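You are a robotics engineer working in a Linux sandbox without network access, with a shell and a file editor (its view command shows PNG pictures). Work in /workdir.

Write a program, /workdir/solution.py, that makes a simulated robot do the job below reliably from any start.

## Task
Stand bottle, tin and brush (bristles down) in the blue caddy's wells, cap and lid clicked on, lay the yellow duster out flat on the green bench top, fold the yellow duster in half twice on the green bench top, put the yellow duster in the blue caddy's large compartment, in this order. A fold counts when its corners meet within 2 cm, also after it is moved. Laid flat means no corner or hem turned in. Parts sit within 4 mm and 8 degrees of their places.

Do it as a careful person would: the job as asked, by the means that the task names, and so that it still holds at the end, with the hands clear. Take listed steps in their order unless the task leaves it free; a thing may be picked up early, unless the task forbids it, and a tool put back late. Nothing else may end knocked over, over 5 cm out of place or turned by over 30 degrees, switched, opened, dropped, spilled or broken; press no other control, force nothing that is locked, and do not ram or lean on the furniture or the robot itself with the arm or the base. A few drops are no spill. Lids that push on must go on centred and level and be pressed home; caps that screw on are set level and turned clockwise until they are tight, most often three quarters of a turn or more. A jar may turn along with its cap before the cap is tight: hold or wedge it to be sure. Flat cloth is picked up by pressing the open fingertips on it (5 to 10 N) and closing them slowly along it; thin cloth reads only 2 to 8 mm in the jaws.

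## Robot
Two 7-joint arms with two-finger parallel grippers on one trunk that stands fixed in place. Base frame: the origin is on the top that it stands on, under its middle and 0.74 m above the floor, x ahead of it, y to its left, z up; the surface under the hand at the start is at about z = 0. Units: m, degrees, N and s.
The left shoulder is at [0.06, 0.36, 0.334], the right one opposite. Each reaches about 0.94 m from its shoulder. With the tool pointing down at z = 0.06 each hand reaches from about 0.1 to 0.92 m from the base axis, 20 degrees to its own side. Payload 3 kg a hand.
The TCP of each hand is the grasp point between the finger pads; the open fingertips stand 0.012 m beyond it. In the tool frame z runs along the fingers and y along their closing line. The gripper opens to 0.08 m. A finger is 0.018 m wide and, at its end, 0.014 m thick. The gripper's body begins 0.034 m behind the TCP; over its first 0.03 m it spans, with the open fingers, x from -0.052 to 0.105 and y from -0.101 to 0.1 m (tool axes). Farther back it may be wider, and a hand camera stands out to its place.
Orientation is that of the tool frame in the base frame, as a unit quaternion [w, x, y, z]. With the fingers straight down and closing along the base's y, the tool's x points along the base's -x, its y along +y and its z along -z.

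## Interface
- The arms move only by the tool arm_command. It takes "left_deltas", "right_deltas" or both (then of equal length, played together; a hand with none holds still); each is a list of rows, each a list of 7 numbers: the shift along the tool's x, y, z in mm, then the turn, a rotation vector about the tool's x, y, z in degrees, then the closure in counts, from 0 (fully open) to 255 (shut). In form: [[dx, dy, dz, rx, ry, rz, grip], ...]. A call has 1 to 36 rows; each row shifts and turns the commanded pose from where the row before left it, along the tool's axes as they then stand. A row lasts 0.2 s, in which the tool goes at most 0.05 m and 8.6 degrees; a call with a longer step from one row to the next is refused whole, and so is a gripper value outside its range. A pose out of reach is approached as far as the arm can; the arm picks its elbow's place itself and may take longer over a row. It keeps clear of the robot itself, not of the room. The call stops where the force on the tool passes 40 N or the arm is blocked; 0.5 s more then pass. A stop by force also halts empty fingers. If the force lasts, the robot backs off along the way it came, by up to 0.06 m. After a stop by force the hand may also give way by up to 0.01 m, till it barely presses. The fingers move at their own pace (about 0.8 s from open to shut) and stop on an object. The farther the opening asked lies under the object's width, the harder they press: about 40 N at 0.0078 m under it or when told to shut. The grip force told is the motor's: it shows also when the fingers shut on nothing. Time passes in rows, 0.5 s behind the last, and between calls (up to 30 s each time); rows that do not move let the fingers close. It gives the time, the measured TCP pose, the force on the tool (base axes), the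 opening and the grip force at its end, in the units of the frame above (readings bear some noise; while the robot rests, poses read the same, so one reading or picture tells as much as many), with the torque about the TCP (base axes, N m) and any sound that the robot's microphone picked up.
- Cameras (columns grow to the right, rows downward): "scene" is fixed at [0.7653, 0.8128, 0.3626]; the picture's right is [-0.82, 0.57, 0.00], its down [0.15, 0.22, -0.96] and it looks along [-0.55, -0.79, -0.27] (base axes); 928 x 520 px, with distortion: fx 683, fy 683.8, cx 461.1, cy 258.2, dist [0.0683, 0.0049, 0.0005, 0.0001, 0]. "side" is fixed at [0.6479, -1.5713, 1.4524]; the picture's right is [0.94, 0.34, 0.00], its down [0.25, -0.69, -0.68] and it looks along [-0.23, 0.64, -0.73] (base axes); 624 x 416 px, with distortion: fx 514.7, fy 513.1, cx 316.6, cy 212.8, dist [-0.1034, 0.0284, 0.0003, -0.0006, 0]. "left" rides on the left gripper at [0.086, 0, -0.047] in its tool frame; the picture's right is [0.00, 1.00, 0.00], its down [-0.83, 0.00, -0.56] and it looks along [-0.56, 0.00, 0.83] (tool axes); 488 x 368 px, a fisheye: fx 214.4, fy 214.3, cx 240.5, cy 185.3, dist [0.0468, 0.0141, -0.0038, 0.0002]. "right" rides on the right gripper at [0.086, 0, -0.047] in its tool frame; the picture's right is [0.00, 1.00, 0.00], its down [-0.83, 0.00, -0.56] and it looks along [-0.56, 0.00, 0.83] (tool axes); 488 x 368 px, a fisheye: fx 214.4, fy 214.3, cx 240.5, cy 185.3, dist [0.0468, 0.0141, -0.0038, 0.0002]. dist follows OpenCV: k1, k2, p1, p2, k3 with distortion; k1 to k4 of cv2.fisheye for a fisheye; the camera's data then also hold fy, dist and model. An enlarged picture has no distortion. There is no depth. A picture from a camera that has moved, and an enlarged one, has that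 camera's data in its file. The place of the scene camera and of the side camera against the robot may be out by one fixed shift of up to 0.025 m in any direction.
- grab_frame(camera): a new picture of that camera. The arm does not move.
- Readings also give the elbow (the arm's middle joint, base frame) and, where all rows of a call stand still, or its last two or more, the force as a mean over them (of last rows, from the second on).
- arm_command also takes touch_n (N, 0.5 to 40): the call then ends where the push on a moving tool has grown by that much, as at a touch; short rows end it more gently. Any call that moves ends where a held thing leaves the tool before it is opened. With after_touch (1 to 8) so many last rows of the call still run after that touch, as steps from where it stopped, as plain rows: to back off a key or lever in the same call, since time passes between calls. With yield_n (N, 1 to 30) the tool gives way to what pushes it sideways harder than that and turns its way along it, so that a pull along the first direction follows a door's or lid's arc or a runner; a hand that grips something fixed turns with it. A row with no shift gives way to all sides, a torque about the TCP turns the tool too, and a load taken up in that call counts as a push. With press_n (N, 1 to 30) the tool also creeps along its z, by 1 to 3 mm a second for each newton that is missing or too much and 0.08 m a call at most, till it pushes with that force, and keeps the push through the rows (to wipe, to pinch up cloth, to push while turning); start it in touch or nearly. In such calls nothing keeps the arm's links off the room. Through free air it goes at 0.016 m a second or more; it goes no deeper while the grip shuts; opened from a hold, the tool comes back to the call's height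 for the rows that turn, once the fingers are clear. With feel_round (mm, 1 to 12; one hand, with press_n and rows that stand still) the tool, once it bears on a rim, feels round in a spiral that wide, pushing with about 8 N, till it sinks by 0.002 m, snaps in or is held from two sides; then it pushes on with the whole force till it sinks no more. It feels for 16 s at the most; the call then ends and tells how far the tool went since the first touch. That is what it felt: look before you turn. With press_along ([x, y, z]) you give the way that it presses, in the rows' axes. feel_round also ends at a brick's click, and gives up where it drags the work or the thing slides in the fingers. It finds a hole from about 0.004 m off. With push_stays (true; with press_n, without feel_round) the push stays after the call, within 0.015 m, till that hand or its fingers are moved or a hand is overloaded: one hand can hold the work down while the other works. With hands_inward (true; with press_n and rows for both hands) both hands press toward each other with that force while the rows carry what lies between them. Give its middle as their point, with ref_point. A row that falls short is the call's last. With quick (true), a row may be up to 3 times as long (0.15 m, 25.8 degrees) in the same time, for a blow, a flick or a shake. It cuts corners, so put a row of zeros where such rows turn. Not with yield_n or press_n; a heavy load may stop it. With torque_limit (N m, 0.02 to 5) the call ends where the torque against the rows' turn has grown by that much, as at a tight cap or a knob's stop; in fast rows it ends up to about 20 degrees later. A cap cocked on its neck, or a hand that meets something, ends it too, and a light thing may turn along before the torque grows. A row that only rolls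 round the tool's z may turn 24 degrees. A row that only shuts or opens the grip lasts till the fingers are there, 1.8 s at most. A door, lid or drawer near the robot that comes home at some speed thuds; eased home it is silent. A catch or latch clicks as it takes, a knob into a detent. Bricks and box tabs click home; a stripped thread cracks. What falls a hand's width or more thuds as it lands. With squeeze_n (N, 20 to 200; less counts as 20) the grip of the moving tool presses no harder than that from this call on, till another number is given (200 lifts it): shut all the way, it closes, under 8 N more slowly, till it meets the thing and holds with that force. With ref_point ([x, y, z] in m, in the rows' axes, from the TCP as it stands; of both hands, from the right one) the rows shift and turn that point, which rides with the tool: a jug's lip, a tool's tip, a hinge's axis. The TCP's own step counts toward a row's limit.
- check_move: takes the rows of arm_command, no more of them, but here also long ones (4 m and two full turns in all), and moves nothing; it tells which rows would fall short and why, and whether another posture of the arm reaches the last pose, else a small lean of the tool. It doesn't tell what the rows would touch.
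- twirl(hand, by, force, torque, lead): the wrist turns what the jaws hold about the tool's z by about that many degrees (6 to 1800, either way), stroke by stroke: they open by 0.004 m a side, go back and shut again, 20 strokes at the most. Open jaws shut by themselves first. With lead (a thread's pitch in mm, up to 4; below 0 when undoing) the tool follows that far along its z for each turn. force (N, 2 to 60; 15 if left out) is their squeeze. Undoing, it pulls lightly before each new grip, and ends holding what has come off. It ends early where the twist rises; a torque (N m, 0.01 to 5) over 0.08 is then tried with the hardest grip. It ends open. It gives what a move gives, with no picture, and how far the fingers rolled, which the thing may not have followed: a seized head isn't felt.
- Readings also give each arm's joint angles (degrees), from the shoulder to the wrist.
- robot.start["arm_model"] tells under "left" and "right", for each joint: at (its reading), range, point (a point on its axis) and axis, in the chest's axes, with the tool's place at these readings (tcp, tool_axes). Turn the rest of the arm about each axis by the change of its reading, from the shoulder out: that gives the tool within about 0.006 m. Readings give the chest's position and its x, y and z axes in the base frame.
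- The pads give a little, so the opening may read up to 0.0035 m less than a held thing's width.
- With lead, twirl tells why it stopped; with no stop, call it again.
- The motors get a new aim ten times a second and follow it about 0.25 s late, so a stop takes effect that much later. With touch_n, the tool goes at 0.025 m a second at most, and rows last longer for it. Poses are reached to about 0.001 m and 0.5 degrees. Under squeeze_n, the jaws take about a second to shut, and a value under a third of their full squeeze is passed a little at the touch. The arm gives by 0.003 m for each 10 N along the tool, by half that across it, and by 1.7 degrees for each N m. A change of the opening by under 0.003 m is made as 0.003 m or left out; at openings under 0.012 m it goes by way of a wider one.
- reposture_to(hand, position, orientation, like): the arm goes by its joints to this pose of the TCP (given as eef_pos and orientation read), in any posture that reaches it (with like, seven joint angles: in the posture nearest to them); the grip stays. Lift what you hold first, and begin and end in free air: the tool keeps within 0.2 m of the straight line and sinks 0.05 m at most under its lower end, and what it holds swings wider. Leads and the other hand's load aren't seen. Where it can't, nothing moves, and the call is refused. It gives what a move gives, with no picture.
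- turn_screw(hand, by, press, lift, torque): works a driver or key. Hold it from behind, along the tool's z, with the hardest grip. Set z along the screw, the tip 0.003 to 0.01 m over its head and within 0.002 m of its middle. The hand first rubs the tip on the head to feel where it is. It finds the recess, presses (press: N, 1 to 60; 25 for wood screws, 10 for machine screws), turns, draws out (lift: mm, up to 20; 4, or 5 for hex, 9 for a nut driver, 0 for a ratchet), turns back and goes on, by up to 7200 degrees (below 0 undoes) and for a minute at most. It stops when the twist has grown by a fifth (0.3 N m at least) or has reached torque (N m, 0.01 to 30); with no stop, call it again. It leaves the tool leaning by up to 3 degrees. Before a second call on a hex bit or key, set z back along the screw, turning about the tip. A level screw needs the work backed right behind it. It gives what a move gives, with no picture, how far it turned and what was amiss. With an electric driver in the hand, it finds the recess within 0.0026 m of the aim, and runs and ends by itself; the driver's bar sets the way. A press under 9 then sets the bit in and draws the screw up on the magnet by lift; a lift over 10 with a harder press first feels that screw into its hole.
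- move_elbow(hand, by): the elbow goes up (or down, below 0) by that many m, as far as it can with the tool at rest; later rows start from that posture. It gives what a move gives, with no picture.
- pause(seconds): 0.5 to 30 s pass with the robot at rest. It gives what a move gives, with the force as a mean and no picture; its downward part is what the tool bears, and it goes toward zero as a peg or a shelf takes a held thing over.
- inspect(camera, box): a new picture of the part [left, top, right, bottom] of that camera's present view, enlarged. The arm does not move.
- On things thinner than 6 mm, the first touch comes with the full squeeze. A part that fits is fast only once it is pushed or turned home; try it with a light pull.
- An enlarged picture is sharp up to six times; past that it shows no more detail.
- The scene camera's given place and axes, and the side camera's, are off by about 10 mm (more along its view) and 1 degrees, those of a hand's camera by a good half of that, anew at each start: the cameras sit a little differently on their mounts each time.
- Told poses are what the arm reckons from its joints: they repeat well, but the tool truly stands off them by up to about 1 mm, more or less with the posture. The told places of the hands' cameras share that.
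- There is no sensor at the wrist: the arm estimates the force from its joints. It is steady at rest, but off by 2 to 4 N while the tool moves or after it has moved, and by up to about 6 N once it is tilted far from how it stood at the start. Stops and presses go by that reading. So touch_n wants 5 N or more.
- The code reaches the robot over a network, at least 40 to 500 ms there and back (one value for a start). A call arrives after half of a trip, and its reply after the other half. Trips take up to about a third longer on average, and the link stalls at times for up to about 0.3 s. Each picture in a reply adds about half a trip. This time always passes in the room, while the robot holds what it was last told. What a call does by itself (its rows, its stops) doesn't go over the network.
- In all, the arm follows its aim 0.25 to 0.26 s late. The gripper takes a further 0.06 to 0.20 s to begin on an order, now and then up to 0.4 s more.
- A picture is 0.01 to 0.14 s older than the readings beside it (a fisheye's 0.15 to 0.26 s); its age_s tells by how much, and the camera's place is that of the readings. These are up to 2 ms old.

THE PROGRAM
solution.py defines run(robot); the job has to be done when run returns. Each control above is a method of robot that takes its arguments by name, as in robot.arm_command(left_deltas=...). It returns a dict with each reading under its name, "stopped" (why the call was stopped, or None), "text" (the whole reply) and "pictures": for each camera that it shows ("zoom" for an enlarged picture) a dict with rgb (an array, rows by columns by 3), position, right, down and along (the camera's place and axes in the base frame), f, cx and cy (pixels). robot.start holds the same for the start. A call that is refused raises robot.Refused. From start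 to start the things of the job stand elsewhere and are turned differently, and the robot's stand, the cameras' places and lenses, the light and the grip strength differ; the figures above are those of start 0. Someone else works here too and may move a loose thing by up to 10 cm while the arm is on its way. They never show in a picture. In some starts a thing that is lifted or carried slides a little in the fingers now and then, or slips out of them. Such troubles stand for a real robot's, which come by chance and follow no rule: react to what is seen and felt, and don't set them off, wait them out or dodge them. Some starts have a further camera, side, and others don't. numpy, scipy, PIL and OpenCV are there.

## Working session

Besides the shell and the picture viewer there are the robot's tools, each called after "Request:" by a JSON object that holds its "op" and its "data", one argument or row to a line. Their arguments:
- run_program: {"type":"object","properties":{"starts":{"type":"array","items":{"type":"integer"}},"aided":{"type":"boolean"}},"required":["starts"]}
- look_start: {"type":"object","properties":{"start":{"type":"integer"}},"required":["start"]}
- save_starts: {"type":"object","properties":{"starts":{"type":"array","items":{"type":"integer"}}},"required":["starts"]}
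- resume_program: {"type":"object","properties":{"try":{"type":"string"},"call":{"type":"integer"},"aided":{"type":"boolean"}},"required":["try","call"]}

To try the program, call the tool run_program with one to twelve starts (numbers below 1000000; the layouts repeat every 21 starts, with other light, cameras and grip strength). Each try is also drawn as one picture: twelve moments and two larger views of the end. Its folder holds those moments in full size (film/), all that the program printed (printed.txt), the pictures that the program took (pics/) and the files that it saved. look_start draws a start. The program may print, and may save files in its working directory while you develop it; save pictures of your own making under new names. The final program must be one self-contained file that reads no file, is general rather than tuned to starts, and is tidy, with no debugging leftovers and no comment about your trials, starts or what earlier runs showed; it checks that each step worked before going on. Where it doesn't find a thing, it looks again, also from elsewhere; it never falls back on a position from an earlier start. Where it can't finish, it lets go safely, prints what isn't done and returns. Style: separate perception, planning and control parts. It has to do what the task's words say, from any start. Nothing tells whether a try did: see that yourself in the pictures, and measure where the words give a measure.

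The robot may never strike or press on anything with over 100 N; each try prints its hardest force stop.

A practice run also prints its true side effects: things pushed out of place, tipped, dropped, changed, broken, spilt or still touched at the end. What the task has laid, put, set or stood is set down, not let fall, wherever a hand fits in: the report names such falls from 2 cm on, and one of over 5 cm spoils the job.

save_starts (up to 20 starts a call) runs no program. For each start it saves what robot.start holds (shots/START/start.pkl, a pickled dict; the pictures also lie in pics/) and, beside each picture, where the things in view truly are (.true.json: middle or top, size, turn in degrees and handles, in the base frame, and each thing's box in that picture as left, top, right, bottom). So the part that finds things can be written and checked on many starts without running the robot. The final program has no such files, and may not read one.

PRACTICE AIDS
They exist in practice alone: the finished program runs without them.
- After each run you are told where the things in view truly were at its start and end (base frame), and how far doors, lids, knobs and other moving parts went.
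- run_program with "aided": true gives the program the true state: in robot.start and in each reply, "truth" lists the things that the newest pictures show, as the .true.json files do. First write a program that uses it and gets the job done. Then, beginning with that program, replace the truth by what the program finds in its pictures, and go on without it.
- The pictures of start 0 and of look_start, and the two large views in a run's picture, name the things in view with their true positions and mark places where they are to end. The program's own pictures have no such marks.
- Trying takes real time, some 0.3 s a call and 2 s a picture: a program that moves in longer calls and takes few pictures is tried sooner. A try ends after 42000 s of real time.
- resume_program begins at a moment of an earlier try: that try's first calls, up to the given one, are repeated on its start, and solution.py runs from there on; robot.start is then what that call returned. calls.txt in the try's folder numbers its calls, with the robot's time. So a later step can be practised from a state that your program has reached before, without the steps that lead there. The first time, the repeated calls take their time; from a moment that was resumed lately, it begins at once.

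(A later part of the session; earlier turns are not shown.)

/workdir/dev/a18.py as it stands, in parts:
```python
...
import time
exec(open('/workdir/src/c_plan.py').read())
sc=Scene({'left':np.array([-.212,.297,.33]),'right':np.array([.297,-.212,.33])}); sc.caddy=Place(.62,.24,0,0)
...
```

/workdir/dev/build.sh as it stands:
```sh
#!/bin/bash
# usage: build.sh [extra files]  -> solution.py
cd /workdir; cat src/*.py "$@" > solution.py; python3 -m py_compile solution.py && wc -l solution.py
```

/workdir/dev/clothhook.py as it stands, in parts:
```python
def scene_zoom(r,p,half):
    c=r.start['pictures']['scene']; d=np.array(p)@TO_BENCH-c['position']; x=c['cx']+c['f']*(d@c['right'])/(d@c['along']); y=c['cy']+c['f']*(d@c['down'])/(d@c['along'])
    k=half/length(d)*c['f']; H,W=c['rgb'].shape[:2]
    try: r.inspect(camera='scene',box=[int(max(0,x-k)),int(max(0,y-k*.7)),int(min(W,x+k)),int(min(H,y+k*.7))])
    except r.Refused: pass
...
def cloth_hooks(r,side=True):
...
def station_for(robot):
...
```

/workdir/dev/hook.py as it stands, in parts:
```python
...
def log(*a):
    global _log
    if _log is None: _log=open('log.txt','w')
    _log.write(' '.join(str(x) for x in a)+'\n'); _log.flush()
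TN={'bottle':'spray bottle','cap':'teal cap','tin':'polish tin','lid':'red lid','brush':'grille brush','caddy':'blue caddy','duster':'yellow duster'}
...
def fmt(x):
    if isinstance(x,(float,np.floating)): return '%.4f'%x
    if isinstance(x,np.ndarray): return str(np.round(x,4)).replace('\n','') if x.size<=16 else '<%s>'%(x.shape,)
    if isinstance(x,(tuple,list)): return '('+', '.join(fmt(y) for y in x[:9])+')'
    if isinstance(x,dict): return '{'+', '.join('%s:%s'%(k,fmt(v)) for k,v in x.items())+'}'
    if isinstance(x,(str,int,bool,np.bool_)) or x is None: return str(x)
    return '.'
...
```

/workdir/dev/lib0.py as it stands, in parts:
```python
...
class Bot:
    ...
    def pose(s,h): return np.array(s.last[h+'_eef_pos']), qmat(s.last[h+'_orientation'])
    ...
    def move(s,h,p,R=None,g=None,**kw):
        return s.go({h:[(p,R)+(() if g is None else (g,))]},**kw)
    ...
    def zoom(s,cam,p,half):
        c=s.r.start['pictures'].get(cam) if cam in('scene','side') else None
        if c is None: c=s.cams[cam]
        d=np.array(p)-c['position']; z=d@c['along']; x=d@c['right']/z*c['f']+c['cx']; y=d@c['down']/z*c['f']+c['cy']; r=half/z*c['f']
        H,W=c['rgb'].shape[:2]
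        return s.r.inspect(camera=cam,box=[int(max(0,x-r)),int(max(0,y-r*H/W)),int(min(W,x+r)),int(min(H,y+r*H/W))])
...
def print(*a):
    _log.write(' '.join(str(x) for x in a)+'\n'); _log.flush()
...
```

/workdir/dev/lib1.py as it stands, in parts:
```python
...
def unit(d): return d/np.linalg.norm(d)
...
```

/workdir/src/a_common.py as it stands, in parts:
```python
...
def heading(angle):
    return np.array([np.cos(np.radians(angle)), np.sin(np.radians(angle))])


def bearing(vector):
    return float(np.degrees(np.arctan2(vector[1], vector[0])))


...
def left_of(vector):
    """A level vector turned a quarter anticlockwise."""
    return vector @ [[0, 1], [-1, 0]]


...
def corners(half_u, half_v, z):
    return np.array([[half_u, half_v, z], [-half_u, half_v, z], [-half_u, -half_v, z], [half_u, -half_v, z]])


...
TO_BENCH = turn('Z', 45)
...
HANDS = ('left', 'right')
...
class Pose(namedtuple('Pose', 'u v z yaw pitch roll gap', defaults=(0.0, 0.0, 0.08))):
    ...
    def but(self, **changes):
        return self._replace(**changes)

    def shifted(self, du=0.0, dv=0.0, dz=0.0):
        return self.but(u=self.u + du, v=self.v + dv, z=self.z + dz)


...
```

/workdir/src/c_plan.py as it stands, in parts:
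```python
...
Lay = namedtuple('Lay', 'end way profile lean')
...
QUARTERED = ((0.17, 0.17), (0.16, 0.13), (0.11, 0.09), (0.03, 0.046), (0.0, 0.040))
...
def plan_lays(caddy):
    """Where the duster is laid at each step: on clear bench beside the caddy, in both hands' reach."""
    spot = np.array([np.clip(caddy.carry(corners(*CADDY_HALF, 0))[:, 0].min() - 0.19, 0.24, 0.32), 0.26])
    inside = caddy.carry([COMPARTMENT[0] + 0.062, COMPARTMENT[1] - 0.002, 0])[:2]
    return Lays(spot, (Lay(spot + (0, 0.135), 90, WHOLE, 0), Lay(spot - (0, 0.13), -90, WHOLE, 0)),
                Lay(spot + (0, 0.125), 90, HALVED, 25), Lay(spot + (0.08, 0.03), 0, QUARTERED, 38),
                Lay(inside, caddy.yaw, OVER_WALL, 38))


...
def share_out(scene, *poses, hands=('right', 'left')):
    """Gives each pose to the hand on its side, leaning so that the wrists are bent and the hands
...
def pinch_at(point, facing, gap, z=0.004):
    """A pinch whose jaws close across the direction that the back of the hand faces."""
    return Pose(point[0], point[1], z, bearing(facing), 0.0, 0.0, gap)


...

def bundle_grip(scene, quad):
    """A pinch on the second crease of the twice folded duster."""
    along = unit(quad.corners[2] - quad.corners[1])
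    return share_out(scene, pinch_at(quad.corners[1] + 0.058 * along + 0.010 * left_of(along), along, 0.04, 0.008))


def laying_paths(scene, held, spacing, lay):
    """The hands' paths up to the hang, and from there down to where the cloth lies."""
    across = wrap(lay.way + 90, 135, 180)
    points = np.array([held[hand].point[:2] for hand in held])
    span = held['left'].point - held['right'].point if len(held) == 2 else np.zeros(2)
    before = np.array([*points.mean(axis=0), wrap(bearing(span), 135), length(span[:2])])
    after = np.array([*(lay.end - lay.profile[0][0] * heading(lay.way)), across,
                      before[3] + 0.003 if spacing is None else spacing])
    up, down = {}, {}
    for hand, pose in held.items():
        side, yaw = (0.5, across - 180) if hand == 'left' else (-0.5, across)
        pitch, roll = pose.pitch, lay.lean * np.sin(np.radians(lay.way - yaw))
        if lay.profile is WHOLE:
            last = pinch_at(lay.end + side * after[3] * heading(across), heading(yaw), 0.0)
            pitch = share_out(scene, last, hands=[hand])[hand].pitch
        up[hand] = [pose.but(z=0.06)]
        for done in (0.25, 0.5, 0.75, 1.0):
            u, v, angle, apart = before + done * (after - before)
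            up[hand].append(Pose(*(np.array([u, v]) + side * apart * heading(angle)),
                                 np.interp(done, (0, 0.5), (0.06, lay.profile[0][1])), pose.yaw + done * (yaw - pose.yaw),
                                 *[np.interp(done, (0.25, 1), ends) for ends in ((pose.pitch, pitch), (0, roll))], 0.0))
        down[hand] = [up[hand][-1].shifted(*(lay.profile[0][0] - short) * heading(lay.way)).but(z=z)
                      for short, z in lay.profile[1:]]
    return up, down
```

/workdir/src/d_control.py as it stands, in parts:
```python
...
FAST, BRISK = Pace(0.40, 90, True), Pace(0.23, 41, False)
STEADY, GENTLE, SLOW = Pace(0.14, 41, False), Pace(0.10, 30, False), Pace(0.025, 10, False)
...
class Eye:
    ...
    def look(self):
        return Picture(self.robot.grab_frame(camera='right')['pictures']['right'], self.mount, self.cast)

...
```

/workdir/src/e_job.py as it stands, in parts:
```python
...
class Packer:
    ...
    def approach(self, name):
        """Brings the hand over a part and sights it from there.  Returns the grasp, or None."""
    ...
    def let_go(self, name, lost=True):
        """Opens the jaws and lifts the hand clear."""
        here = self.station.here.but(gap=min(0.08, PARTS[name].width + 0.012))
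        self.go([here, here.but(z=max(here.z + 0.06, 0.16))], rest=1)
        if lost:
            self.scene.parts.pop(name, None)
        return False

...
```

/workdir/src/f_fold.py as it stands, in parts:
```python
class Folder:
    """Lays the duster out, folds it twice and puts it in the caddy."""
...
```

```bash
cd /workdir && cat src/b_see.py
```

```text
# ======================================================================================
# Perception
# ======================================================================================

class Picture:
    """A hand camera's picture and its place.  `mount` is the error of the told place:
    a shift and a rotation vector in the camera's own axes."""

    def __init__(self, data, mount, cast=(0.0, 0.0)):
        self.rgb = cv2.GaussianBlur(np.asarray(data['rgb'], np.float32), (0, 0), 0.9)
        self.told_origin = TO_BENCH @ data['position']
        self.told_axes = TO_BENCH @ np.column_stack([data['right'], data['down'], data['along']])
        self.focal = np.array([data['f'], data.get('fy', data['f'])])
        self.centre = np.array([data['cx'], data['cy']])
        self.bend = np.array([*data['dist'][::-1], 1.0]) if data.get('model') == 'fisheye' else None
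        self.cast = np.array(cast)
        self.remount(mount)

    def remount(self, mount):
        self.origin = self.told_origin + self.told_axes @ mount[:3]
        self.axes = self.told_axes @ Rotation.from_rotvec(mount[3:]).as_matrix()

    def project(self, points):
        local = (points - self.origin) @ self.axes
        flat, depth = local[..., :2], local[..., 2:]
        if self.bend is None:
            return self.centre + self.focal * flat / np.maximum(depth, 1e-4)
        angle = np.arctan2(length(flat)[..., None], depth)
        return self.centre + self.focal * unit(flat) * angle * np.polyval(self.bend, angle ** 2)

    def rays(self, pixels):
        flat = (pixels - self.centre) / self.focal
        if self.bend is None:
            return unit(np.column_stack([flat, np.ones(len(flat))])) @ self.axes.T
        angles = np.linspace(0, 1.5, 300)
        angle = np.interp(length(flat), angles * np.polyval(self.bend, angles ** 2), angles)
        return np.column_stack([unit(flat) * np.sin(angle)[:, None], np.cos(angle)]) @ self.axes.T

    def spot(self, pixels, z):
        """Where the rays of pixels meet a level plane."""
        rays = self.rays(pixels)
        return self.origin + rays * (z - self.origin[2]) / np.minimum(rays[:, 2:], -0.05)

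    def pixel(self, point):
        """The size of a pixel at a point."""
        return length(point - self.origin) / self.focal[0]

    def shows(self, pixels):
        return ((pixels > 2) & (pixels < np.array(self.rgb.shape[1::-1]) - 3)).all(axis=-1)

    def sample(self, pixels):
        pixels = np.clip(pixels, -9999, 9999).astype(np.float32)
        return cv2.remap(self.rgb, pixels[..., 0], pixels[..., 1], cv2.INTER_LINEAR)

    def top_view(self, area, z, cell):
        """The picture laid on a level plane: rows run along v, columns along u."""
        u, v = np.meshgrid(np.arange(area[0], area[1], cell), np.arange(area[2], area[3], cell))
        return self.sample(self.project(np.dstack([u, v, np.full_like(u, z)])))

    def mask(self, colour, rgb=None):
        rgb = self.rgb if rgb is None else rgb
        red, blue = np.moveaxis(tint(rgb) - self.cast, -1, 0)
        mask = COLOURS[colour](red, blue)
        if colour == 'cream':                # glare bleaches it
            mask |= (rgb[..., :2].min(axis=-1) > 240) & (rgb[..., 2] < rgb[..., 1] - 9)
        return mask.astype(np.uint8)


def tint(rgb):
    """Log of red and of blue over green, which shade hardly changes."""
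    logs = np.log(rgb + 6.0)
    return logs[..., [0, 2]] - logs[..., [1]]


# Tints relative to that of the green bench top, which takes the camera's colour cast out.
COLOURS = {
    'green': lambda red, blue: (np.abs(red) < 0.15) & (np.abs(blue) < 0.12),
    'blue': lambda red, blue: (blue > 0.28) & (red < 0.2),
    'teal': lambda red, blue: (blue - red > 0.13) & (blue > 0.07) & (blue < 0.31) & (blue - red > 1.6 * blue - 0.15),
    'red': lambda red, blue: (red > 0.55) & (blue > 0.0),
    'wood': lambda red, blue: (red > 0.38) & (red < 0.8) & (blue > -0.38) & (blue < -0.05),
    'cream': lambda red, blue: (red > 0.26) & (red < 0.43) & (blue > -0.09) & (blue < 0.055),
    'yellow': lambda red, blue: (red > 0.28) & (red < 0.75) & (blue < -0.22),
}


def bench_tint(picture):
    """The commonest greenish tint on the bench top."""
    tints = tint(picture.top_view(BENCH, 0.0, 0.005)).reshape(-1, 2)
    return np.median(tints[(tints[:, 0] < -0.1) & (tints[:, 1] < 0.0)], axis=0)


def blobs(mask, smallest):
    mask = cv2.morphologyEx(mask, cv2.MORPH_OPEN, np.ones((3, 3), np.uint8))
    contours, _ = cv2.findContours(mask, cv2.RETR_EXTERNAL, cv2.CHAIN_APPROX_NONE)
    contours = sorted(contours, key=cv2.contourArea, reverse=True)
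    return [c[:, 0].astype(float) for c in contours if cv2.contourArea(c) >= smallest]


def solve(residuals, start, tolerance, rounds=3):
    """Gauss-Newton least squares that discounts residuals beyond the tolerance."""
    values = np.array(start, float)
    for _ in range(rounds):
        now = residuals(values)
        slopes = np.column_stack([residuals(values + step) - now for step in 1e-5 * np.eye(len(values))]) / 1e-5
        weights = 1 / np.sqrt(1 + (now / tolerance) ** 2)
        values -= np.linalg.lstsq(slopes * weights[:, None], now * weights, rcond=1e-6)[0]
    return values


# ---- the caddy, which also serves to calibrate the camera's mount

def caddy_edges():
    """Points on the caddy's edges, their level outward normals, and whether they are on a well."""
    def box(half, count):
        ends = corners(*half, 0.0)
        share = np.linspace(0.12, 0.88, count)[:, None]
        sides = [(a, b) for a, b in zip(ends, np.roll(ends, -1, axis=0))]
        return (np.vstack([a + share * (b - a) for a, b in sides]),
                np.repeat([unit(a + b) for a, b in sides], count, axis=0))

    def circle(radius):
        return ring(radius, 0.0, 48), ring(1.0, 0.0, 48)

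    rims = [(box(CADDY_HALF, 24), (0, 0, 0.0228), 1, False)]
    for name, outer, inner, z in (('bottle', circle(0.0240), circle(0.0175), 0.0261),
                                  ('tin', circle(0.0299), circle(0.0246), 0.0179)):
        rims += [(outer, (*PARTS[name].well, z), 1, True), (inner, (*PARTS[name].well, z), -1, True)]
    rims.append((box((0.0356, 0.0116), 8), (*PARTS['brush'].well, 0.0183), -1, True))
    return (np.vstack([points + middle for (points, _), middle, _, _ in rims]),
            np.vstack([side * normals for (_, normals), _, side, _ in rims]),
            np.concatenate([np.full(len(points), well) for (points, _), _, _, well in rims]))


CADDY_POINTS, CADDY_NORMALS, CADDY_ON_WELL = caddy_edges()


def find_caddy(picture):
    """The caddy's rough place, from its blue outline and the dark wells at one end."""
    cell = 0.002
    for outline in blobs(picture.mask('blue', picture.top_view(BENCH, CADDY_RIM, cell)), 0.03 / cell ** 2):
        middle, size, angle = cv2.minAreaRect((outline * cell + BENCH[::2]).astype(np.float32))
        if np.abs(np.sort(size) / 2 - CADDY_HALF).max() < 0.018:
            yaw = angle if size[0] < size[1] else angle + 90
            places = [Place(*middle, 0.0, wrap(yaw + flip)) for flip in (0, 180)]
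            return min(places, key=lambda place: picture.mask('blue', picture.sample(
                picture.project(place.carry(CADDY_POINTS[CADDY_ON_WELL]))[None])).sum())
    return None


def match_caddy(picture, place, reach):
    """Looks for each caddy edge within reach of where it should be.  Returns the function
    that gives, for any place of the caddy, how far the edges that were found lie from it."""
    points, normals = place.carry(CADDY_POINTS), CADDY_NORMALS @ place.axes.T
    pixels = picture.project(points)
    along = unit(picture.project(points + 1e-4 * np.cross(normals, UP)) - pixels)
    across = along @ [[0, -1], [1, 0]]
    scale = ((picture.project(points + 1e-4 * normals) - pixels) * across).sum(axis=1) / 1e-4
    across, scale = across * np.sign(scale)[:, None], np.abs(scale)

    facing = (unit(picture.origin - points) * normals).sum(axis=1)
    to_green, to_blue, to_dark = (0, 0.7, -0.7), (-0.4, 0, 0.9), (-0.58, -0.58, -0.58)
    change = np.where(CADDY_ON_WELL[:, None], np.where(facing[:, None] < 0, to_blue, to_dark), to_green)
    share = np.linspace(-1, 1, 61)
    lines = pixels[:, None] + across[:, None] * (np.maximum(reach * scale, 2.5)[:, None] * share)[..., None]
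    rise = sum(picture.sample(lines + (side * along + 0.7 * across)[:, None])
               - picture.sample(lines + (side * along - 0.7 * across)[:, None]) for side in (-1.5, 0, 1.5)) / 3
    strength = (rise * change[:, None]).sum(axis=2)
    best = np.argmax(strength * np.exp(-0.5 * share ** 2), axis=1)
    rows = np.arange(len(best))
    found = ((strength[rows, best] > 2.5) & (np.abs(share[best]) < 0.95) & picture.shows(lines).all(axis=1)
             & ((facing < -0.1) | ((facing > 0.1) & CADDY_ON_WELL)))
    if reach > 0.004:
        found &= ~CADDY_ON_WELL
    edges, across = lines[rows, best][found], across[found]
    metres = picture.pixel(points[found])
    return lambda at: ((picture.project(at.carry(CADDY_POINTS[found])) - edges) * across).sum(axis=1) * metres


def calibrate(pictures, caddy):
    """Fits the camera's mount and the caddy's place to pictures from several sides."""
    values = np.array([0, 0, 0, 0, 0, 0, caddy.u, caddy.v, caddy.yaw])

    def apply(fit):
        for picture in pictures:
            picture.remount(fit[:6])
        return Place(fit[6], fit[7], 0.0, fit[8])

    for reach in (0.02, 0.01, 0.005, 0.002, 0.0015, 0.001):
        matches = [match_caddy(picture, apply(values), reach) for picture in pictures]

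        def residuals(fit):
            place = apply(fit)
            return np.concatenate([match(place) for match in matches] + [0.02 * fit[:3], 0.02 * fit[3:6]])
        values = solve(residuals, values, 0.3 * reach)
    return values[:6], apply(values), np.median(np.abs(residuals(values)))


def track_caddy(picture, caddy):
    """The caddy's place as this picture shows it, or None if it isn't about where it was."""
    best, most = None, 50
    for reaches in ((0.003, 0.002, 0.001), (0.015, 0.007, 0.003, 0.002, 0.001)):
        values = np.array(caddy[:4])
        for reach in reaches:
            match = match_caddy(picture, Place(*values), reach)
            values = solve(lambda fit: np.r_[match(Place(*fit)), 10 * fit[2], 0.0005 * (fit[3] - caddy.yaw)],
                           values, 0.15 * reach)
        place = Place(values[0], values[1], 0.0, values[3])
        misses = np.abs(match(place))
        hits = (misses < max(0.0003, 0.5 * picture.pixel(place.point))).sum()
        if hits > max(most, 0.55 * len(misses)):
            best, most = place, hits
    return best


# ---- the parts

Sighting = namedtuple('Sighting', 'place misfit')
DIRECTIONS = heading(np.arange(0, 360, 5))


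def patch_misfit(picture, outline, name):
    """Returns the function that gives, for any place of a part, how far each point of a blob's outline
    lies outside the part's coloured patch, and by how much the patch is wider than the blob."""
    rays = picture.rays(outline[::len(outline) // 60 + 1])
    sight = unit(rays.mean(axis=0))
    side = unit(np.cross(sight, picture.axes[:, 0]))
    frame = np.column_stack([side, np.cross(sight, side), sight])

    def spread(vectors):
        local = vectors @ frame
        return (local[:, :2] / local[:, 2:]) @ DIRECTIONS

    seen = spread(rays) + 1 / picture.focal[0]

    def misfit(place):
        patch = place.carry(PARTS[name].patch) - picture.origin
        extents, distance = spread(patch), length(patch.mean(axis=0))
        outside = (seen - extents.max(axis=0)).max(axis=1)
        wider = np.ptp(extents, axis=0) - np.ptp(seen, axis=0)
        if name == 'bottle':
            for end, outward in zip(np.split(np.arange(len(patch)), 2), (-1, 1)):
                if outward * patch[end[0]] @ place.axes[:, 2] < 0:
                    outside = np.maximum(outside, -(seen - extents[end].max(axis=0)).max(axis=1))
            facing = ((PARTS[name].patch * [1, 1, 0]) @ place.axes.T * patch).sum(axis=1) < 0
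            wider = np.ptp(extents[facing if facing.any() else slice(None)], axis=0) - np.ptp(seen, axis=0)
            wider -= np.clip(wider, 0, 0.004 / distance)
        return outside * distance, wider * distance

    return misfit


def fit_part(picture, outline, name, posture):
    """Fits a part, resting as `posture` says, to a blob: its place on the bench and its turn."""
    middle = posture.carry(PARTS[name].patch).mean(axis=0)
    if name == 'bottle':
        axis = posture.axes[:, 2]
        middle -= 0.012 * unit(np.cross(axis, np.cross(picture.rays(outline).mean(axis=0), axis)))
    spot = picture.spot(outline, middle[2]).mean(axis=0)
    place = posture._replace(u=posture.u + spot[0] - middle[0], v=posture.v + spot[1] - middle[1])
    free = ('u', 'v') if name != 'brush' and posture.upright else ('u', 'v', 'yaw')
    misfit = patch_misfit(picture, outline, name)
    values = [getattr(place, key) for key in free]
    for tolerance in (0.004, 0.0005):
        values = solve(lambda fit: misfit(place._replace(**dict(zip(free, fit))))[0], values, tolerance)
    place = place._replace(**dict(zip(free, values)))
    outside, wider = misfit(place)
    return Sighting(place, np.abs(outside).mean() + np.abs(wider).mean() / 4)


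def floor_under(picture, name, place, caddy):
    """The height of what a part rests on: the caddy's floor, the bare bench, or else the board."""
    if in_caddy(place.point, caddy):
        return CADDY_FLOOR
    hull = place.carry(PARTS[name].hull)
    foot = hull[hull[:, 2] < hull[:, 2].min() + 0.012]
    around = (foot + 0.006 * unit((foot - foot.mean(axis=0)) * [1, 1, 0])) * [1, 1, 0]
    outline = cv2.convexHull(picture.project(hull).astype(np.float32))
    pixels = [pixel for pixel in picture.project(around) if cv2.pointPolygonTest(outline, tuple(pixel), False) < 0]
    green = picture.mask('green', picture.sample(np.array([pixels]))).mean() if pixels else 1.0
    return 0.0 if green > 0.4 or in_caddy(place.point, caddy, 0.1) else BOARD_TOP


def explain_blob(picture, outline, name, caddy):
    """The likeliest way for a part to show as this blob: standing, in or on its well, or lying."""
    part, turns = PARTS[name], (0, 60, 120)

    def rest(posture):
        place = fit_part(picture, outline, name, posture).place
        floor = floor_under(picture, name, place, caddy)
        return fit_part(picture, outline, name, place._replace(z=posture.z + floor))

    fits = [rest(Place(0, 0, 0, yaw)) for yaw in (turns if name == 'brush' else turns[:1])]
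    if length(fits[0].place.point - seat_of(name, caddy).point) < 0.15:
        fits += [fit_part(picture, outline, name, Place(0, 0, z, caddy.yaw)) for z in (part.seat, part.mouth)]
    best = min(fits, key=lambda fit: fit.misfit)
    if name != 'lid' and best.misfit > 0.0003 + 0.5 * picture.pixel(best.place.point):
        on_side = dict(roll=90) if name == 'brush' else dict(tilt=90)
        lying = min((rest(Place(0, 0, part.width / 2, yaw, **on_side)) for yaw in turns), key=lambda fit: fit.misfit)
        return lying if 1.5 * lying.misfit < best.misfit else best
    return best


def see_parts(picture, names, caddy):
    """The places of those of the named parts that a picture shows."""
    seen = []
    for colour in {PARTS[name].colour for name in names}:
        rivals = [name for name in PARTS if PARTS[name].colour == colour]
        for outline in blobs(picture.mask(colour), 25):
            spot = picture.spot(outline, 0.03).mean(axis=0)
            pixel = picture.pixel(spot)
            size = 2 * cv2.minEnclosingCircle(outline.astype(np.float32))[1] * pixel
            if on_bench(spot) and 0.018 < size < 0.11 and picture.shows(outline).all():
                fits = {name: explain_blob(picture, outline, name, caddy) for name in rivals}
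                name = min(fits, key=lambda name: fits[name].misfit)
                if name in names and fits[name].misfit < 0.0012 + 0.6 * pixel:
                    seen.append((fits[name].misfit, name, fits[name].place))
    return {name: place for _, name, place in sorted(seen, reverse=True)}


# ---- the duster

Tip = namedtuple('Tip', 'point legs angle')             # legs: the outline's directions away from it
Quad = namedtuple('Quad', 'corners sides dent')         # dent: how far the outline strays from the sides


def duster_outline(picture, z):
    """The outline of the largest yellow blob on the bench, taken to lie at a height:
    anticlockwise, with a point to each millimetre."""
    for outline in blobs(picture.mask('yellow'), 150):
        points = picture.spot(outline, z)[::-1, :2]
        if on_bench(points.mean(axis=0)):
            points = (points + np.roll(points, 1, axis=0) + np.roll(points, -1, axis=0)) / 3
            points = points if cv2.contourArea(points.astype(np.float32), True) > 0 else points[::-1]
            way = np.cumsum(length(points - np.roll(points, 1, axis=0)))
            return np.column_stack([np.interp(np.arange(0, way[-1], 0.001), way, x, period=way[-1]) for x in points.T])
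    return None


def middle_of(outline):
    moments = cv2.moments((1000 * outline).astype(np.float32))
    return np.array([moments['m10'], moments['m01']]) / moments['m00'] / 1000


def find_tips(outline):
    """The outline's sharp outward corners."""
    def ahead(steps):
        return np.roll(outline, -steps, axis=0)

    legs = np.stack([unit(ahead(23) - ahead(6)), unit(ahead(-23) - ahead(-6))], axis=1)
    chords = unit(ahead(10) - outline), unit(ahead(-10) - outline)
    sharpness = np.where((left_of(chords[0]) * chords[1]).sum(axis=1) > 0, (chords[0] * chords[1]).sum(axis=1), -1)
    peaks = sharpness >= np.max([np.roll(sharpness, steps) for steps in range(-15, 16)], axis=0)
    angles = np.degrees(np.arccos(np.clip((legs[:, 0] * legs[:, 1]).sum(axis=1), -1, 1)))
    return [Tip(outline[i], legs[i], angles[i]) for i in np.flatnonzero(peaks & (sharpness > -0.65) & (angles < 112))]


def fit_quad(outline):
    """The outline's four outermost corners, anticlockwise from that toward -u and -v."""
    box = cv2.boxPoints(cv2.minAreaRect((1000 * outline).astype(np.float32)))
    along, across = unit(box[1] - box[0]), unit(box[2] - box[1])
    diagonals = np.array([-along - across, along - across, along + across, across - along])
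    ends = outline[np.argmax(outline @ diagonals.T, axis=0)]
    ends = np.roll(ends, -np.argmin(ends.sum(axis=1)), axis=0)
    frame = (1000 * ends).astype(np.float32)
    dent = max(abs(cv2.pointPolygonTest(frame, tuple(1000 * point), True)) for point in outline[::3]) / 1000
    return Quad(ends, length(np.roll(ends, -1, axis=0) - ends), dent)


def duster_is_gone(picture, outline):
    """Whether bare bench now shows where the duster's border lay."""
    border = outline + 0.008 * left_of(unit(np.roll(outline, -5, axis=0) - np.roll(outline, 5, axis=0)))
    pixels = picture.project(np.column_stack([border, np.zeros(len(border))]))
    colours = picture.sample(pixels[picture.shows(pixels)][None]) if picture.shows(pixels).any() else None
    return colours is not None and picture.mask('green', colours).sum() > 0.4 * picture.mask('yellow', colours).sum()
```

```bash
cd /workdir && cat dev/cl.sh; bash dev/cl.sh 035_start8 | cut -c1-170 | head -60; echo; bash dev/cl.sh 034_start8 | cut -c1-170 | head -50; ls runs/035_start8/pics | head -50; nproc; free -g
```

```text
#!/bin/bash
# cloth log view: cl.sh run [from] [to]
sed -e 's/  */ /g; s/\b0\.\([0-9]\)/.\1/g; s/ gf \([0-9]*\) q/ g\1 q/; s/\[ /[/g; s/ \]/]/g' runs/$1/log.txt | grep -v "grab_frame$\|inspect$\|check ok$\| T bottle\| T tin\| T cap\| T lid\| T brush\| T caddy" | sed -n "${2:-1},${3:-100000}p" | cut -c1-${4:-175}
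 T duster [[.47, .254, .003], [.467, .247, .001], [.17, .248, .005], [.173, .252, .004]] open .5 .015
 #1 t141.8 w9 l [.0997 .5395 .2201] [-34.9 -0. -.3] F [0. 0. -0.] gap .0798 g0 q [-20 -18 28 155 13 42 -82]
 #1 t141.8 w9 r [.2768 .3592 .3254] [132.6 20. -.1] F [1. -2. -1.] gap .0801 g0 q [49 14 2 99 -12 84 -33]
 PAIRS 01:7/8 02:300/300 03:297/297 12:296/296 13:293/294 23:5/5 open .5
 QUAD [[.17, .25], [.464, .25], [.472, .391], [.17, .394]] sides [294. 142. 302. 145.] dent 4 skew 5
{right:(.1829, .2816, .0170, 89.7614, 0, .0000, .0550), left:(.1824, .3822, .0189, -90.2386, -15, .0000, .0550)}
 #4 t148.3 w25 l [.1823 .3811 .0597] [-90.4 -15.2 -.1] F [-1. 1. -0.] gap .0546 g0 q [129 -46 -115 147 -57 34 -72]
 #4 t148.3 w25 r [.1832 .2807 .0601] [89.6 .3 .1] F [-1. -1. -1.] gap .0549 g0 q [57 23 1 135 -1 22 14]
 #5 t150.0 w31 l [.1823 .3828 .0199] [-90.4 -15.2 -.2] F [-0. 0. -0.] gap .0546 g0 q [136 -49 -124 144 -64 31 -69]
 #5 t150.0 w31 r [.1826 .2823 .0173] [89.7 -.1 0.] F [-0. 0. 1.] gap .0549 g0 q [57 30 1 133 -2 17 15]
 T duster [[.47, .254, .003], [.466, .248, .001], [.17, .248, .005], [.173, .252, .004]] open .5 .015
 #6 t152.8 w55 l [.203 .3808 .0161] [-90. -14.9 -.2] F [-2. 1. 10.] gap .0129 g0 q [139 -51 -124 141 -63 32 -68]
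 #6 t152.8 w55 r [.2007 .2838 .0146] [90. -.6 -.1] F [-4. -0. 13.] gap .0126 g0 q [54 30 1 134 -2 16 12]
 T duster [[.466, .254, .003], [.461, .247, .001], [.186, .254, .016], [.179, .26, .009]] open .47 .018
 #7 t154.6 w67 l [.207 .3806 .0158] [-90. -14.8 -.1] F [-2. 1. 9.] gap .0064 g12 q [140 -51 -124 140 -63 32 -68]
 #7 t154.6 w67 r [.2053 .2834 .0144] [90.2 -.5 .1] F [-4. 1. 8.] gap .0062 g8 q [54 30 1 134 -2 16 12]
 T duster [[.466, .254, .003], [.461, .247, .001], [.201, .253, .016], [.181, .259, .009]] open .46 .02
 #9 t158.2 w99 l [.3219 .3796 .1095] [-90.2 -14.9 -.2] F [-1. 0. 0.] gap .0042 g28 q [145 -53 -112 124 -49 48 -72]
 #9 t158.2 w99 r [.3193 .2814 .1075] [90.2 -.3 -0.] F [-2. 3. -2.] gap .0059 g6 q [42 14 0 139 0 26 -2]
 T duster [[.467, .253, .003], [.461, .247, .001], [.313, .249, .105], [.277, .337, .015]] open .3 .113
 T duster [[.467, .253, .003], [.461, .247, .001], [.313, .249, .105], [.278, .336, .015]] open .3 .113
 #11 t161.4 w127 l [.4132 .3797 .0551] [-90. -15. 0.] F [1. 0. 0.] gap .0042 g28 q [163 -64 -121 102 -49 51 -75]
 #11 t161.4 w127 r [.4072 .282 .0541] [90.2 -.3 -0.] F [0. 2. 1.] gap .0059 g6 q [33 24 -1 135 1 21 -14]
 T duster [[.467, .253, .003], [.462, .248, .001], [.401, .25, .052], [.337, .332, .021]] open .25 .058
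 T duster [[.467, .253, .003], [.462, .248, .001], [.4, .249, .052], [.337, .332, .021]] open .25 .059
 #13 t163.8 w147 l [.4375 .3804 .025] [-90. -15. 0.] F [0. 1. 2.] gap .0045 g28 q [164 -75 -118 94 -59 57 -73]
 #13 t163.8 w147 r [.4294 .2824 .0226] [90.2 -.7 -.1] F [-2. 1. 0.] gap .0039 g0 q [31 29 0 133 2 17 -17]
 T duster [[.466, .251, .003], [.462, .244, .001], [.425, .25, .016], [.349, .335, .017]] open .26 .029
 T duster [[.467, .25, .002], [.464, .245, .001], [.424, .249, .017], [.349, .335, .017]] open .26 .029
 #16 t167.4 w177 l [.4668 .3804 .0243] [-90.2 -14.8 .4] F [-2. 3. 0.] gap .0599 g0 q [164 -91 -104 85 -76 71 -71]
 #16 t167.4 w177 r [.4595 .2816 .0226] [90. -.8 .1] F [-1. 1. -1.] gap .0599 g0 q [28 30 -1 132 2 18 -20]
 T duster [[.467, .25, .002], [.462, .245, .001], [.457, .25, .023], [.35, .336, .017]] open .26 .027
 #18 t169.9 w188 l [.4665 .3804 .0695] [-90.1 -14.5 .3] F [-0. 1. 0.] gap .0602 g0 q [163 -85 -103 87 -70 72 -70]
 #18 t169.9 w188 r [.4591 .2821 .07] [90. -.8 .2] F [1. 2. -3.] gap .0599 g0 q [28 23 -1 133 1 23 -19]
 #20 t173.5 w196 l [.0991 .5398 .2185] [-35.3 -.3 0.] F [-0. 1. 1.] gap .0801 g0 q [85 -66 -76 149 -66 77 -26]
 #20 t173.5 w196 r [.2776 .3089 .3264] [132.1 20. -.2] F [-1. -0. -2.] gap .0801 g0 q [41 6 11 110 -12 81 -32]
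 #21 t177.1 w203 swing l [.1002 .5402 .2202] [-34.9 0. .2] F [-0. -1. -0.] gap .0801 g0 q [2 -16 5 154 2 42 -74]
 PAIRS 01:7/7 02:9/23 03:145/145 12:7/23 13:145/146 23:138/138 open .26
 QUAD [[.32, .256], [.459, .246], [.472, .392], [.332, .401]] sides [140. 147. 141. 145.] dent 4 skew 4

 T duster [[.47, .254, .003], [.467, .247, .001], [.17, .248, .005], [.173, .252, .004]] open .5 .015
 #1 t141.8 w9 l [.0997 .5395 .2201] [-34.9 -0. -.3] F [0. 0. -0.] gap .0798 g0 q [-20 -18 28 155 13 42 -82]
 #1 t141.8 w9 r [.2768 .3592 .3254] [132.6 20. -.1] F [1. -2. -1.] gap .0801 g0 q [49 14 2 99 -12 84 -33]
 PAIRS 01:7/8 02:300/300 03:297/297 12:296/296 13:293/294 23:5/5 open .5
 QUAD [[.17, .25], [.464, .25], [.472, .391], [.17, .394]] sides [294. 142. 302. 145.] dent 4 skew 5
 #4 t146.0 w20 l [.3212 .3775 .0606] [-91.4 -5. 0.] F [-1. -0. -0.] gap .0658 g0 q [3 31 30 127 -22 29 -87]
 #4 t146.0 w20 r [.3183 .2659 .0603] [88.4 0. -0.] F [-2. 1. -1.] gap .0661 g0 q [47 20 -4 141 4 19 -4]
 #5 t147.7 w27 l [.32 .3792 .0179] [-91.4 -5.1 .1] F [0. 1. -0.] gap .0658 g0 q [6 37 26 125 -26 25 -85]
 #5 t147.7 w27 r [.3171 .2676 .0174] [88.4 -.1 0.] F [-1. 1. 1.] gap .0661 g0 q [46 27 -2 138 4 14 -4]
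 T duster [[.47, .254, .003], [.466, .248, .001], [.17, .25, .007], [.173, .252, .006]] open .5 .015
 #6 t151.1 w53 l [.3215 .3791 .0149] [-91.7 -4.8 -.2] F [-0. 1. 10.] gap .0512 g1 q [7 37 25 125 -26 24 -85]
 #6 t151.1 w53 r [.3172 .268 .0149] [88.4 -.1 0.] F [-1. -2. 13.] gap .0661 g0 q [46 28 -2 138 4 14 -4]
 T duster [[.471, .257, .003], [.467, .252, .001], [.171, .255, .008], [.174, .257, .006]] open .49 .017
 #8 t154.3 w77 l [.3218 .3794 .0149] [-91.7 -4.8 -.2] F [-0. 0. 11.] gap .0398 g1 q [7 37 25 125 -26 24 -85]
 #8 t154.3 w77 r [.3171 .2683 .015] [88.8 -.3 -0.] F [1. 1. 10.] gap .0552 g1 q [46 28 -2 138 4 14 -4]
 T duster [[.466, .258, .003], [.461, .253, .001], [.176, .255, .006], [.178, .257, .005]] open .48 .023
 #10 t158.1 w104 l [.3222 .3794 .0146] [-91.7 -5.1 -.2] F [-0. 1. 10.] gap .0204 g0 q [6 38 26 125 -26 24 -85]
 #10 t158.1 w104 r [.3171 .2683 .015] [88.9 -.4 .2] F [0. 0. 13.] gap .0333 g2 q [46 28 -2 138 4 13 -4]
 T duster [[.455, .259, .003], [.451, .253, .001], [.187, .255, .006], [.19, .257, .004]] open .44 .029
 #12 t161.1 w126 l [.3226 .3793 .0146] [-91.6 -5.2 -.3] F [-0. 1. 13.] gap .0154 g0 q [6 38 26 125 -26 24 -85]
 #12 t161.1 w126 r [.3173 .2682 .015] [88.9 -.1 .1] F [-2. 2. 10.] gap .014 g2 q [46 28 -2 138 4 14 -4]
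 T duster [[.445, .252, .003], [.44, .247, .001], [.197, .249, .005], [.199, .252, .004]] open .42 .029
 T duster [[.445, .252, .003], [.44, .247, .001], [.197, .249, .005], [.199, .251, .004]] open .42 .029
 #14 t163.6 w144 l [.3226 .3792 .0146] [-91.7 -4.9 -.2] F [-0. 1. 11.] gap .0059 g4 q [7 38 25 125 -26 24 -85]
 #14 t163.6 w144 r [.3168 .2687 .0151] [89. -.2 .2] F [-2. 2. 7.] gap .0042 g28 q [46 28 -2 138 4 14 -4]
 T duster [[.444, .253, .003], [.434, .247, .001], [.202, .25, .004], [.203, .251, .003]] open .4 .03
 #16 t167.1 w177 l [.32 .3794 .165] [-91.8 -5.2 .1] F [-1. 0. -0.] gap .0039 g28 q [-16 21 52 128 -18 41 -90]
 #16 t167.1 w177 r [.3179 .2676 .1644] [89. .1 .2] F [-0. 2. -1.] gap .0042 g28 q [47 5 -5 141 0 34 -2]
 T duster [[.33, .266, .017], [.33, .252, .035], [.295, .247, .035], [.296, .251, .034]] open .07 .18
 T duster [[.329, .265, .017], [.33, .252, .035], [.307, .246, .034], [.308, .25, .032]] open .06 .18
091_right.json
091_right.png
092_zoom.json
092_zoom.png
098_zoom.json
098_zoom.png
101_zoom.json
101_zoom.png
103_right.json
103_right.png
105_zoom.json
105_zoom.png
106_zoom.json
106_zoom.png
109_zoom.json
109_zoom.png
111_zoom.json
111_zoom.png
115_right.json
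115_right.png
116_zoom.json
116_zoom.png
117_zoom.json
117_zoom.png
2
               total        used        free      shared  buff/cache   available
Mem:               3           0           3           0           0           3
Swap:              0           0           0
```

```bash
cd /workdir && python3 - <<'EOF'
import re
p='src/b_see.py'; s=open(p).read()
s=s.replace('''def duster_is_gone(''','''def side_toward(quad, way):
    """The ends, anticlockwise, of the side that faces a bearing."""
    first = np.argmax(unit(np.roll(quad.corners, -1, axis=0) - quad.corners) @ left_of(heading(way)))
    return quad.corners[first], quad.corners[(first + 1) % 4]


def crossing(outline, point, inward):
    """Where a line through a point enters the outline, and where it leaves it."""
    depths = (outline - point)[np.abs((outline - point) @ left_of(inward)) < 0.01] @ inward
    return point + depths.min() * inward, point + depths.max() * inward


def duster_is_gone(''')
open(p,'w').write(s)
p='src/c_plan.py'; s=open(p).read()
a=s.index('def bundle_grip'); b=s.index('def laying_paths')
s=s[:a]+'''def strip_grips(scene, outline, hems, shift):
    """Pinches that halve the once folded duster, square to the side where its hems lie.  The half that
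    is laid underneath takes the longer way round the fold, so they are shifted toward the other half."""
    along = unit(hems[1] - hems[0])
    inward = left_of(along)
    spread = (outline - hems[0])[(outline - hems[0]) @ inward < 0.025] @ along
    near, far = crossing(outline, hems[0] + ((spread.min() + spread.max()) / 2 - shift) * along, inward)
    return share_out(scene, pinch_at(near + 0.017 * inward, inward, 0.066, 0.005),
                     pinch_at(far - 0.014 * inward, -inward, 0.066, 0.005))


def bundle_grip(scene, outline, crease):
    """A pinch whose one finger rests on the twice folded duster while the other stands beside its crease."""
    along = unit(crease[1] - crease[0])
    edge, _ = crossing(outline, crease[0] + 0.06 * along, left_of(along))
    return share_out(scene, pinch_at(edge + 0.012 * left_of(along), along, 0.05, 0.009))


'''+s[b:]
s=s.replace("Lay(spot + (0.08, 0.03), 0, QUARTERED, 38)","Lay(spot + (0.03, 0.07), 45, QUARTERED, 35)")
open(p,'w').write(s)
EOF
cat >> dev/clothhook.py <<'EOF'
def offs(r,way):
    t=r.truth.get(TN['duster']); C=np.array(t['own_corners'])@TO_BENCH.T; m=C.mean(axis=0)
    log('   OFFS along',((C-m)[:,:2]@heading(way)*1000).round(),'across',((C-m)[:,:2]@heading(way+90)*1000).round(),'z',(C[:,2]*1000).round(),'top',t.get('top_z'))
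def staged(A,force,delays,step=.0035,inward=None):
    P={h:A.pose(h) for h in delays}; g0=max(p.gap for p in P.values()); gs=list(np.linspace(g0,.015,int(round((g0-.015)/step))+1)); n=max(delays.values())
    G={h:[g0]*(2+d)+gs+[gs[-1]]*(n-d)+[0,0,0] for h,d in delays.items()}
    sh=lambda g: np.zeros(2) if inward is None else (g0-max(g,.006))/2*inward
    return A.move({h:[P[h].but(gap=g).shifted(*sh(g)).shifted(0.0003*(i%2)) for i,g in enumerate(G[h])] for h in P},press_n=force)
EOF
cat > dev/x36.py <<'EOF'
def run(robot):
    try:
        r,st=station_for(robot); cloth_hooks(r,False); f=Folder(st); A=f.arms
        q=f.look(.004,f.lays.spot+(0,.05))
        g=strip_grips(f.scene,f.outline,side_toward(q,-90),0.0); log(fmt(g))
        A.move(f.approach(g),FAST,rest=1); A.move(g,GENTLE)
        staged(A,12,{'left':0,'right':4}); f.eye.zoom(A.pose('right').point,.05)
        lay=f.lays.second_fold
        up,down=laying_paths(f.scene,{h:A.pose(h) for h in HANDS},None,lay)
        A.move(up,STEADY,rest=2); f.eye.zoom(A.pose('right').point-[0,0,.07],.1); offs(r,45)
        A.move(down,GENTLE); f.eye.zoom(A.pose('right').point-[.04,.04,.02],.1); offs(r,45)
        f.let_go(HANDS); f.eye.zoom(np.append(lay.end-.05,.01),.1); offs(r,45)
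        q=f.look(.006,lay.end-.05); offs(r,45); scene_zoom(r,[*(lay.end-.05),.01],.13)
        c=side_toward(q,45); g=bundle_grip(f.scene,f.outline,c); log(fmt(g))
        A.move(f.approach(g),FAST,rest=1); A.move(g,GENTLE); f.eye.zoom(A.pose('right').point,.09)
        staged(A,8,{'right':0},.005,left_of(unit(c[1]-c[0]))); f.eye.zoom(A.pose('right').point,.09); offs(r,45)
        lay=f.lays.stowing
        up,down=laying_paths(f.scene,{'right':A.pose('right')},0.0,lay)
        A.move(up,STEADY,rest=2); scene_zoom(r,A.pose('right').point-[0,0,.07],.13); offs(r,0)
        A.move(down,GENTLE); f.eye.zoom(A.pose('right').point-[.05,0,.02],.1); offs(r,0)
        f.let_go(['right']); q=f.look(.01,lay.end-(.06,0)); offs(r,0); scene_zoom(r,[.62,.28,.01],.15)
    except Exception: log(traceback.format_exc()); print('crash')
EOF
bash dev/build.sh dev/hook.py dev/clothhook.py dev/x36.py
```

```text
1517 solution.py
```

Request:
{"op": "resume_program", "data": {
  "try": "032_start8",
  "call": 66,
  "aided": true
}}

```text
start 8: the program ran to its end; ended at 215 s after 33 calls; force stops 0; side effects: none; picture: runs/036_start8/film.png
truly, at the start (base frame, m): spray bottle middle [0.05, 0.149, 0.051], turned 134.0 degrees; polish tin middle [0.136, 0.182, 0.025], turned 134.0 degrees; grille brush middle [0.241, 0.283, 0.025], turned 134.0 degrees; teal cap middle [0.106, 0.105, 0.02], turned 134.0 degrees; red lid middle [0.194, 0.238, 0.014], turned 134.0 degrees; yellow duster middle [0.354, -0.015, 0.019], its own corners [[0.332, -0.123, 0.001], [0.287, -0.022, 0.001], [0.302, -0.011, 0.013], [0.46, -0.025, 0.001]], 25% lying open; green bench top top [0.247, -0.177, 0.0], turned 135.0 degrees; blue caddy's large compartment top [0.636,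 -0.24, 0.004], turned 135.0 degrees; blue caddy middle [0.608, -0.269, 0.013], turned 135.0 degrees; care kit board middle [0.157, 0.203, 0.004], turned 134.0 degrees; side rail middle [0.476, -0.167, -0.172], turned -45.0 degrees
truly, at the end (base frame, m): spray bottle middle [0.05, 0.149, 0.051], turned 134.0 degrees; polish tin middle [0.136, 0.182, 0.025], turned 134.0 degrees; grille brush middle [0.241, 0.283, 0.025], turned 134.0 degrees; teal cap middle [0.106, 0.105, 0.02], turned 134.0 degrees; red lid middle [0.194, 0.238, 0.014], turned 134.0 degrees; yellow duster middle [0.645, -0.239, 0.012], its own corners [[0.542, -0.233, 0.005], [0.552, -0.262, 0.009], [0.548, -0.253, 0.013], [0.551, -0.252, 0.012]], 27% lying open; green bench top top [0.247, -0.177, 0.0], turned 135.0 degrees; blue caddy's large compartment top [0.636, -0.24, 0.004], turned 135.0 degrees; blue caddy middle [0.608, -0.269, 0.013], turned 135.0 degrees; care kit board middle [0.157, 0.203, 0.004], turned 134.0 degrees
truly, parts that move: brown postal box left front ear turns from 90 (shut) to 0 (open) degrees: -0 at the start, -0 to -0 on the way, -0 at the end
```

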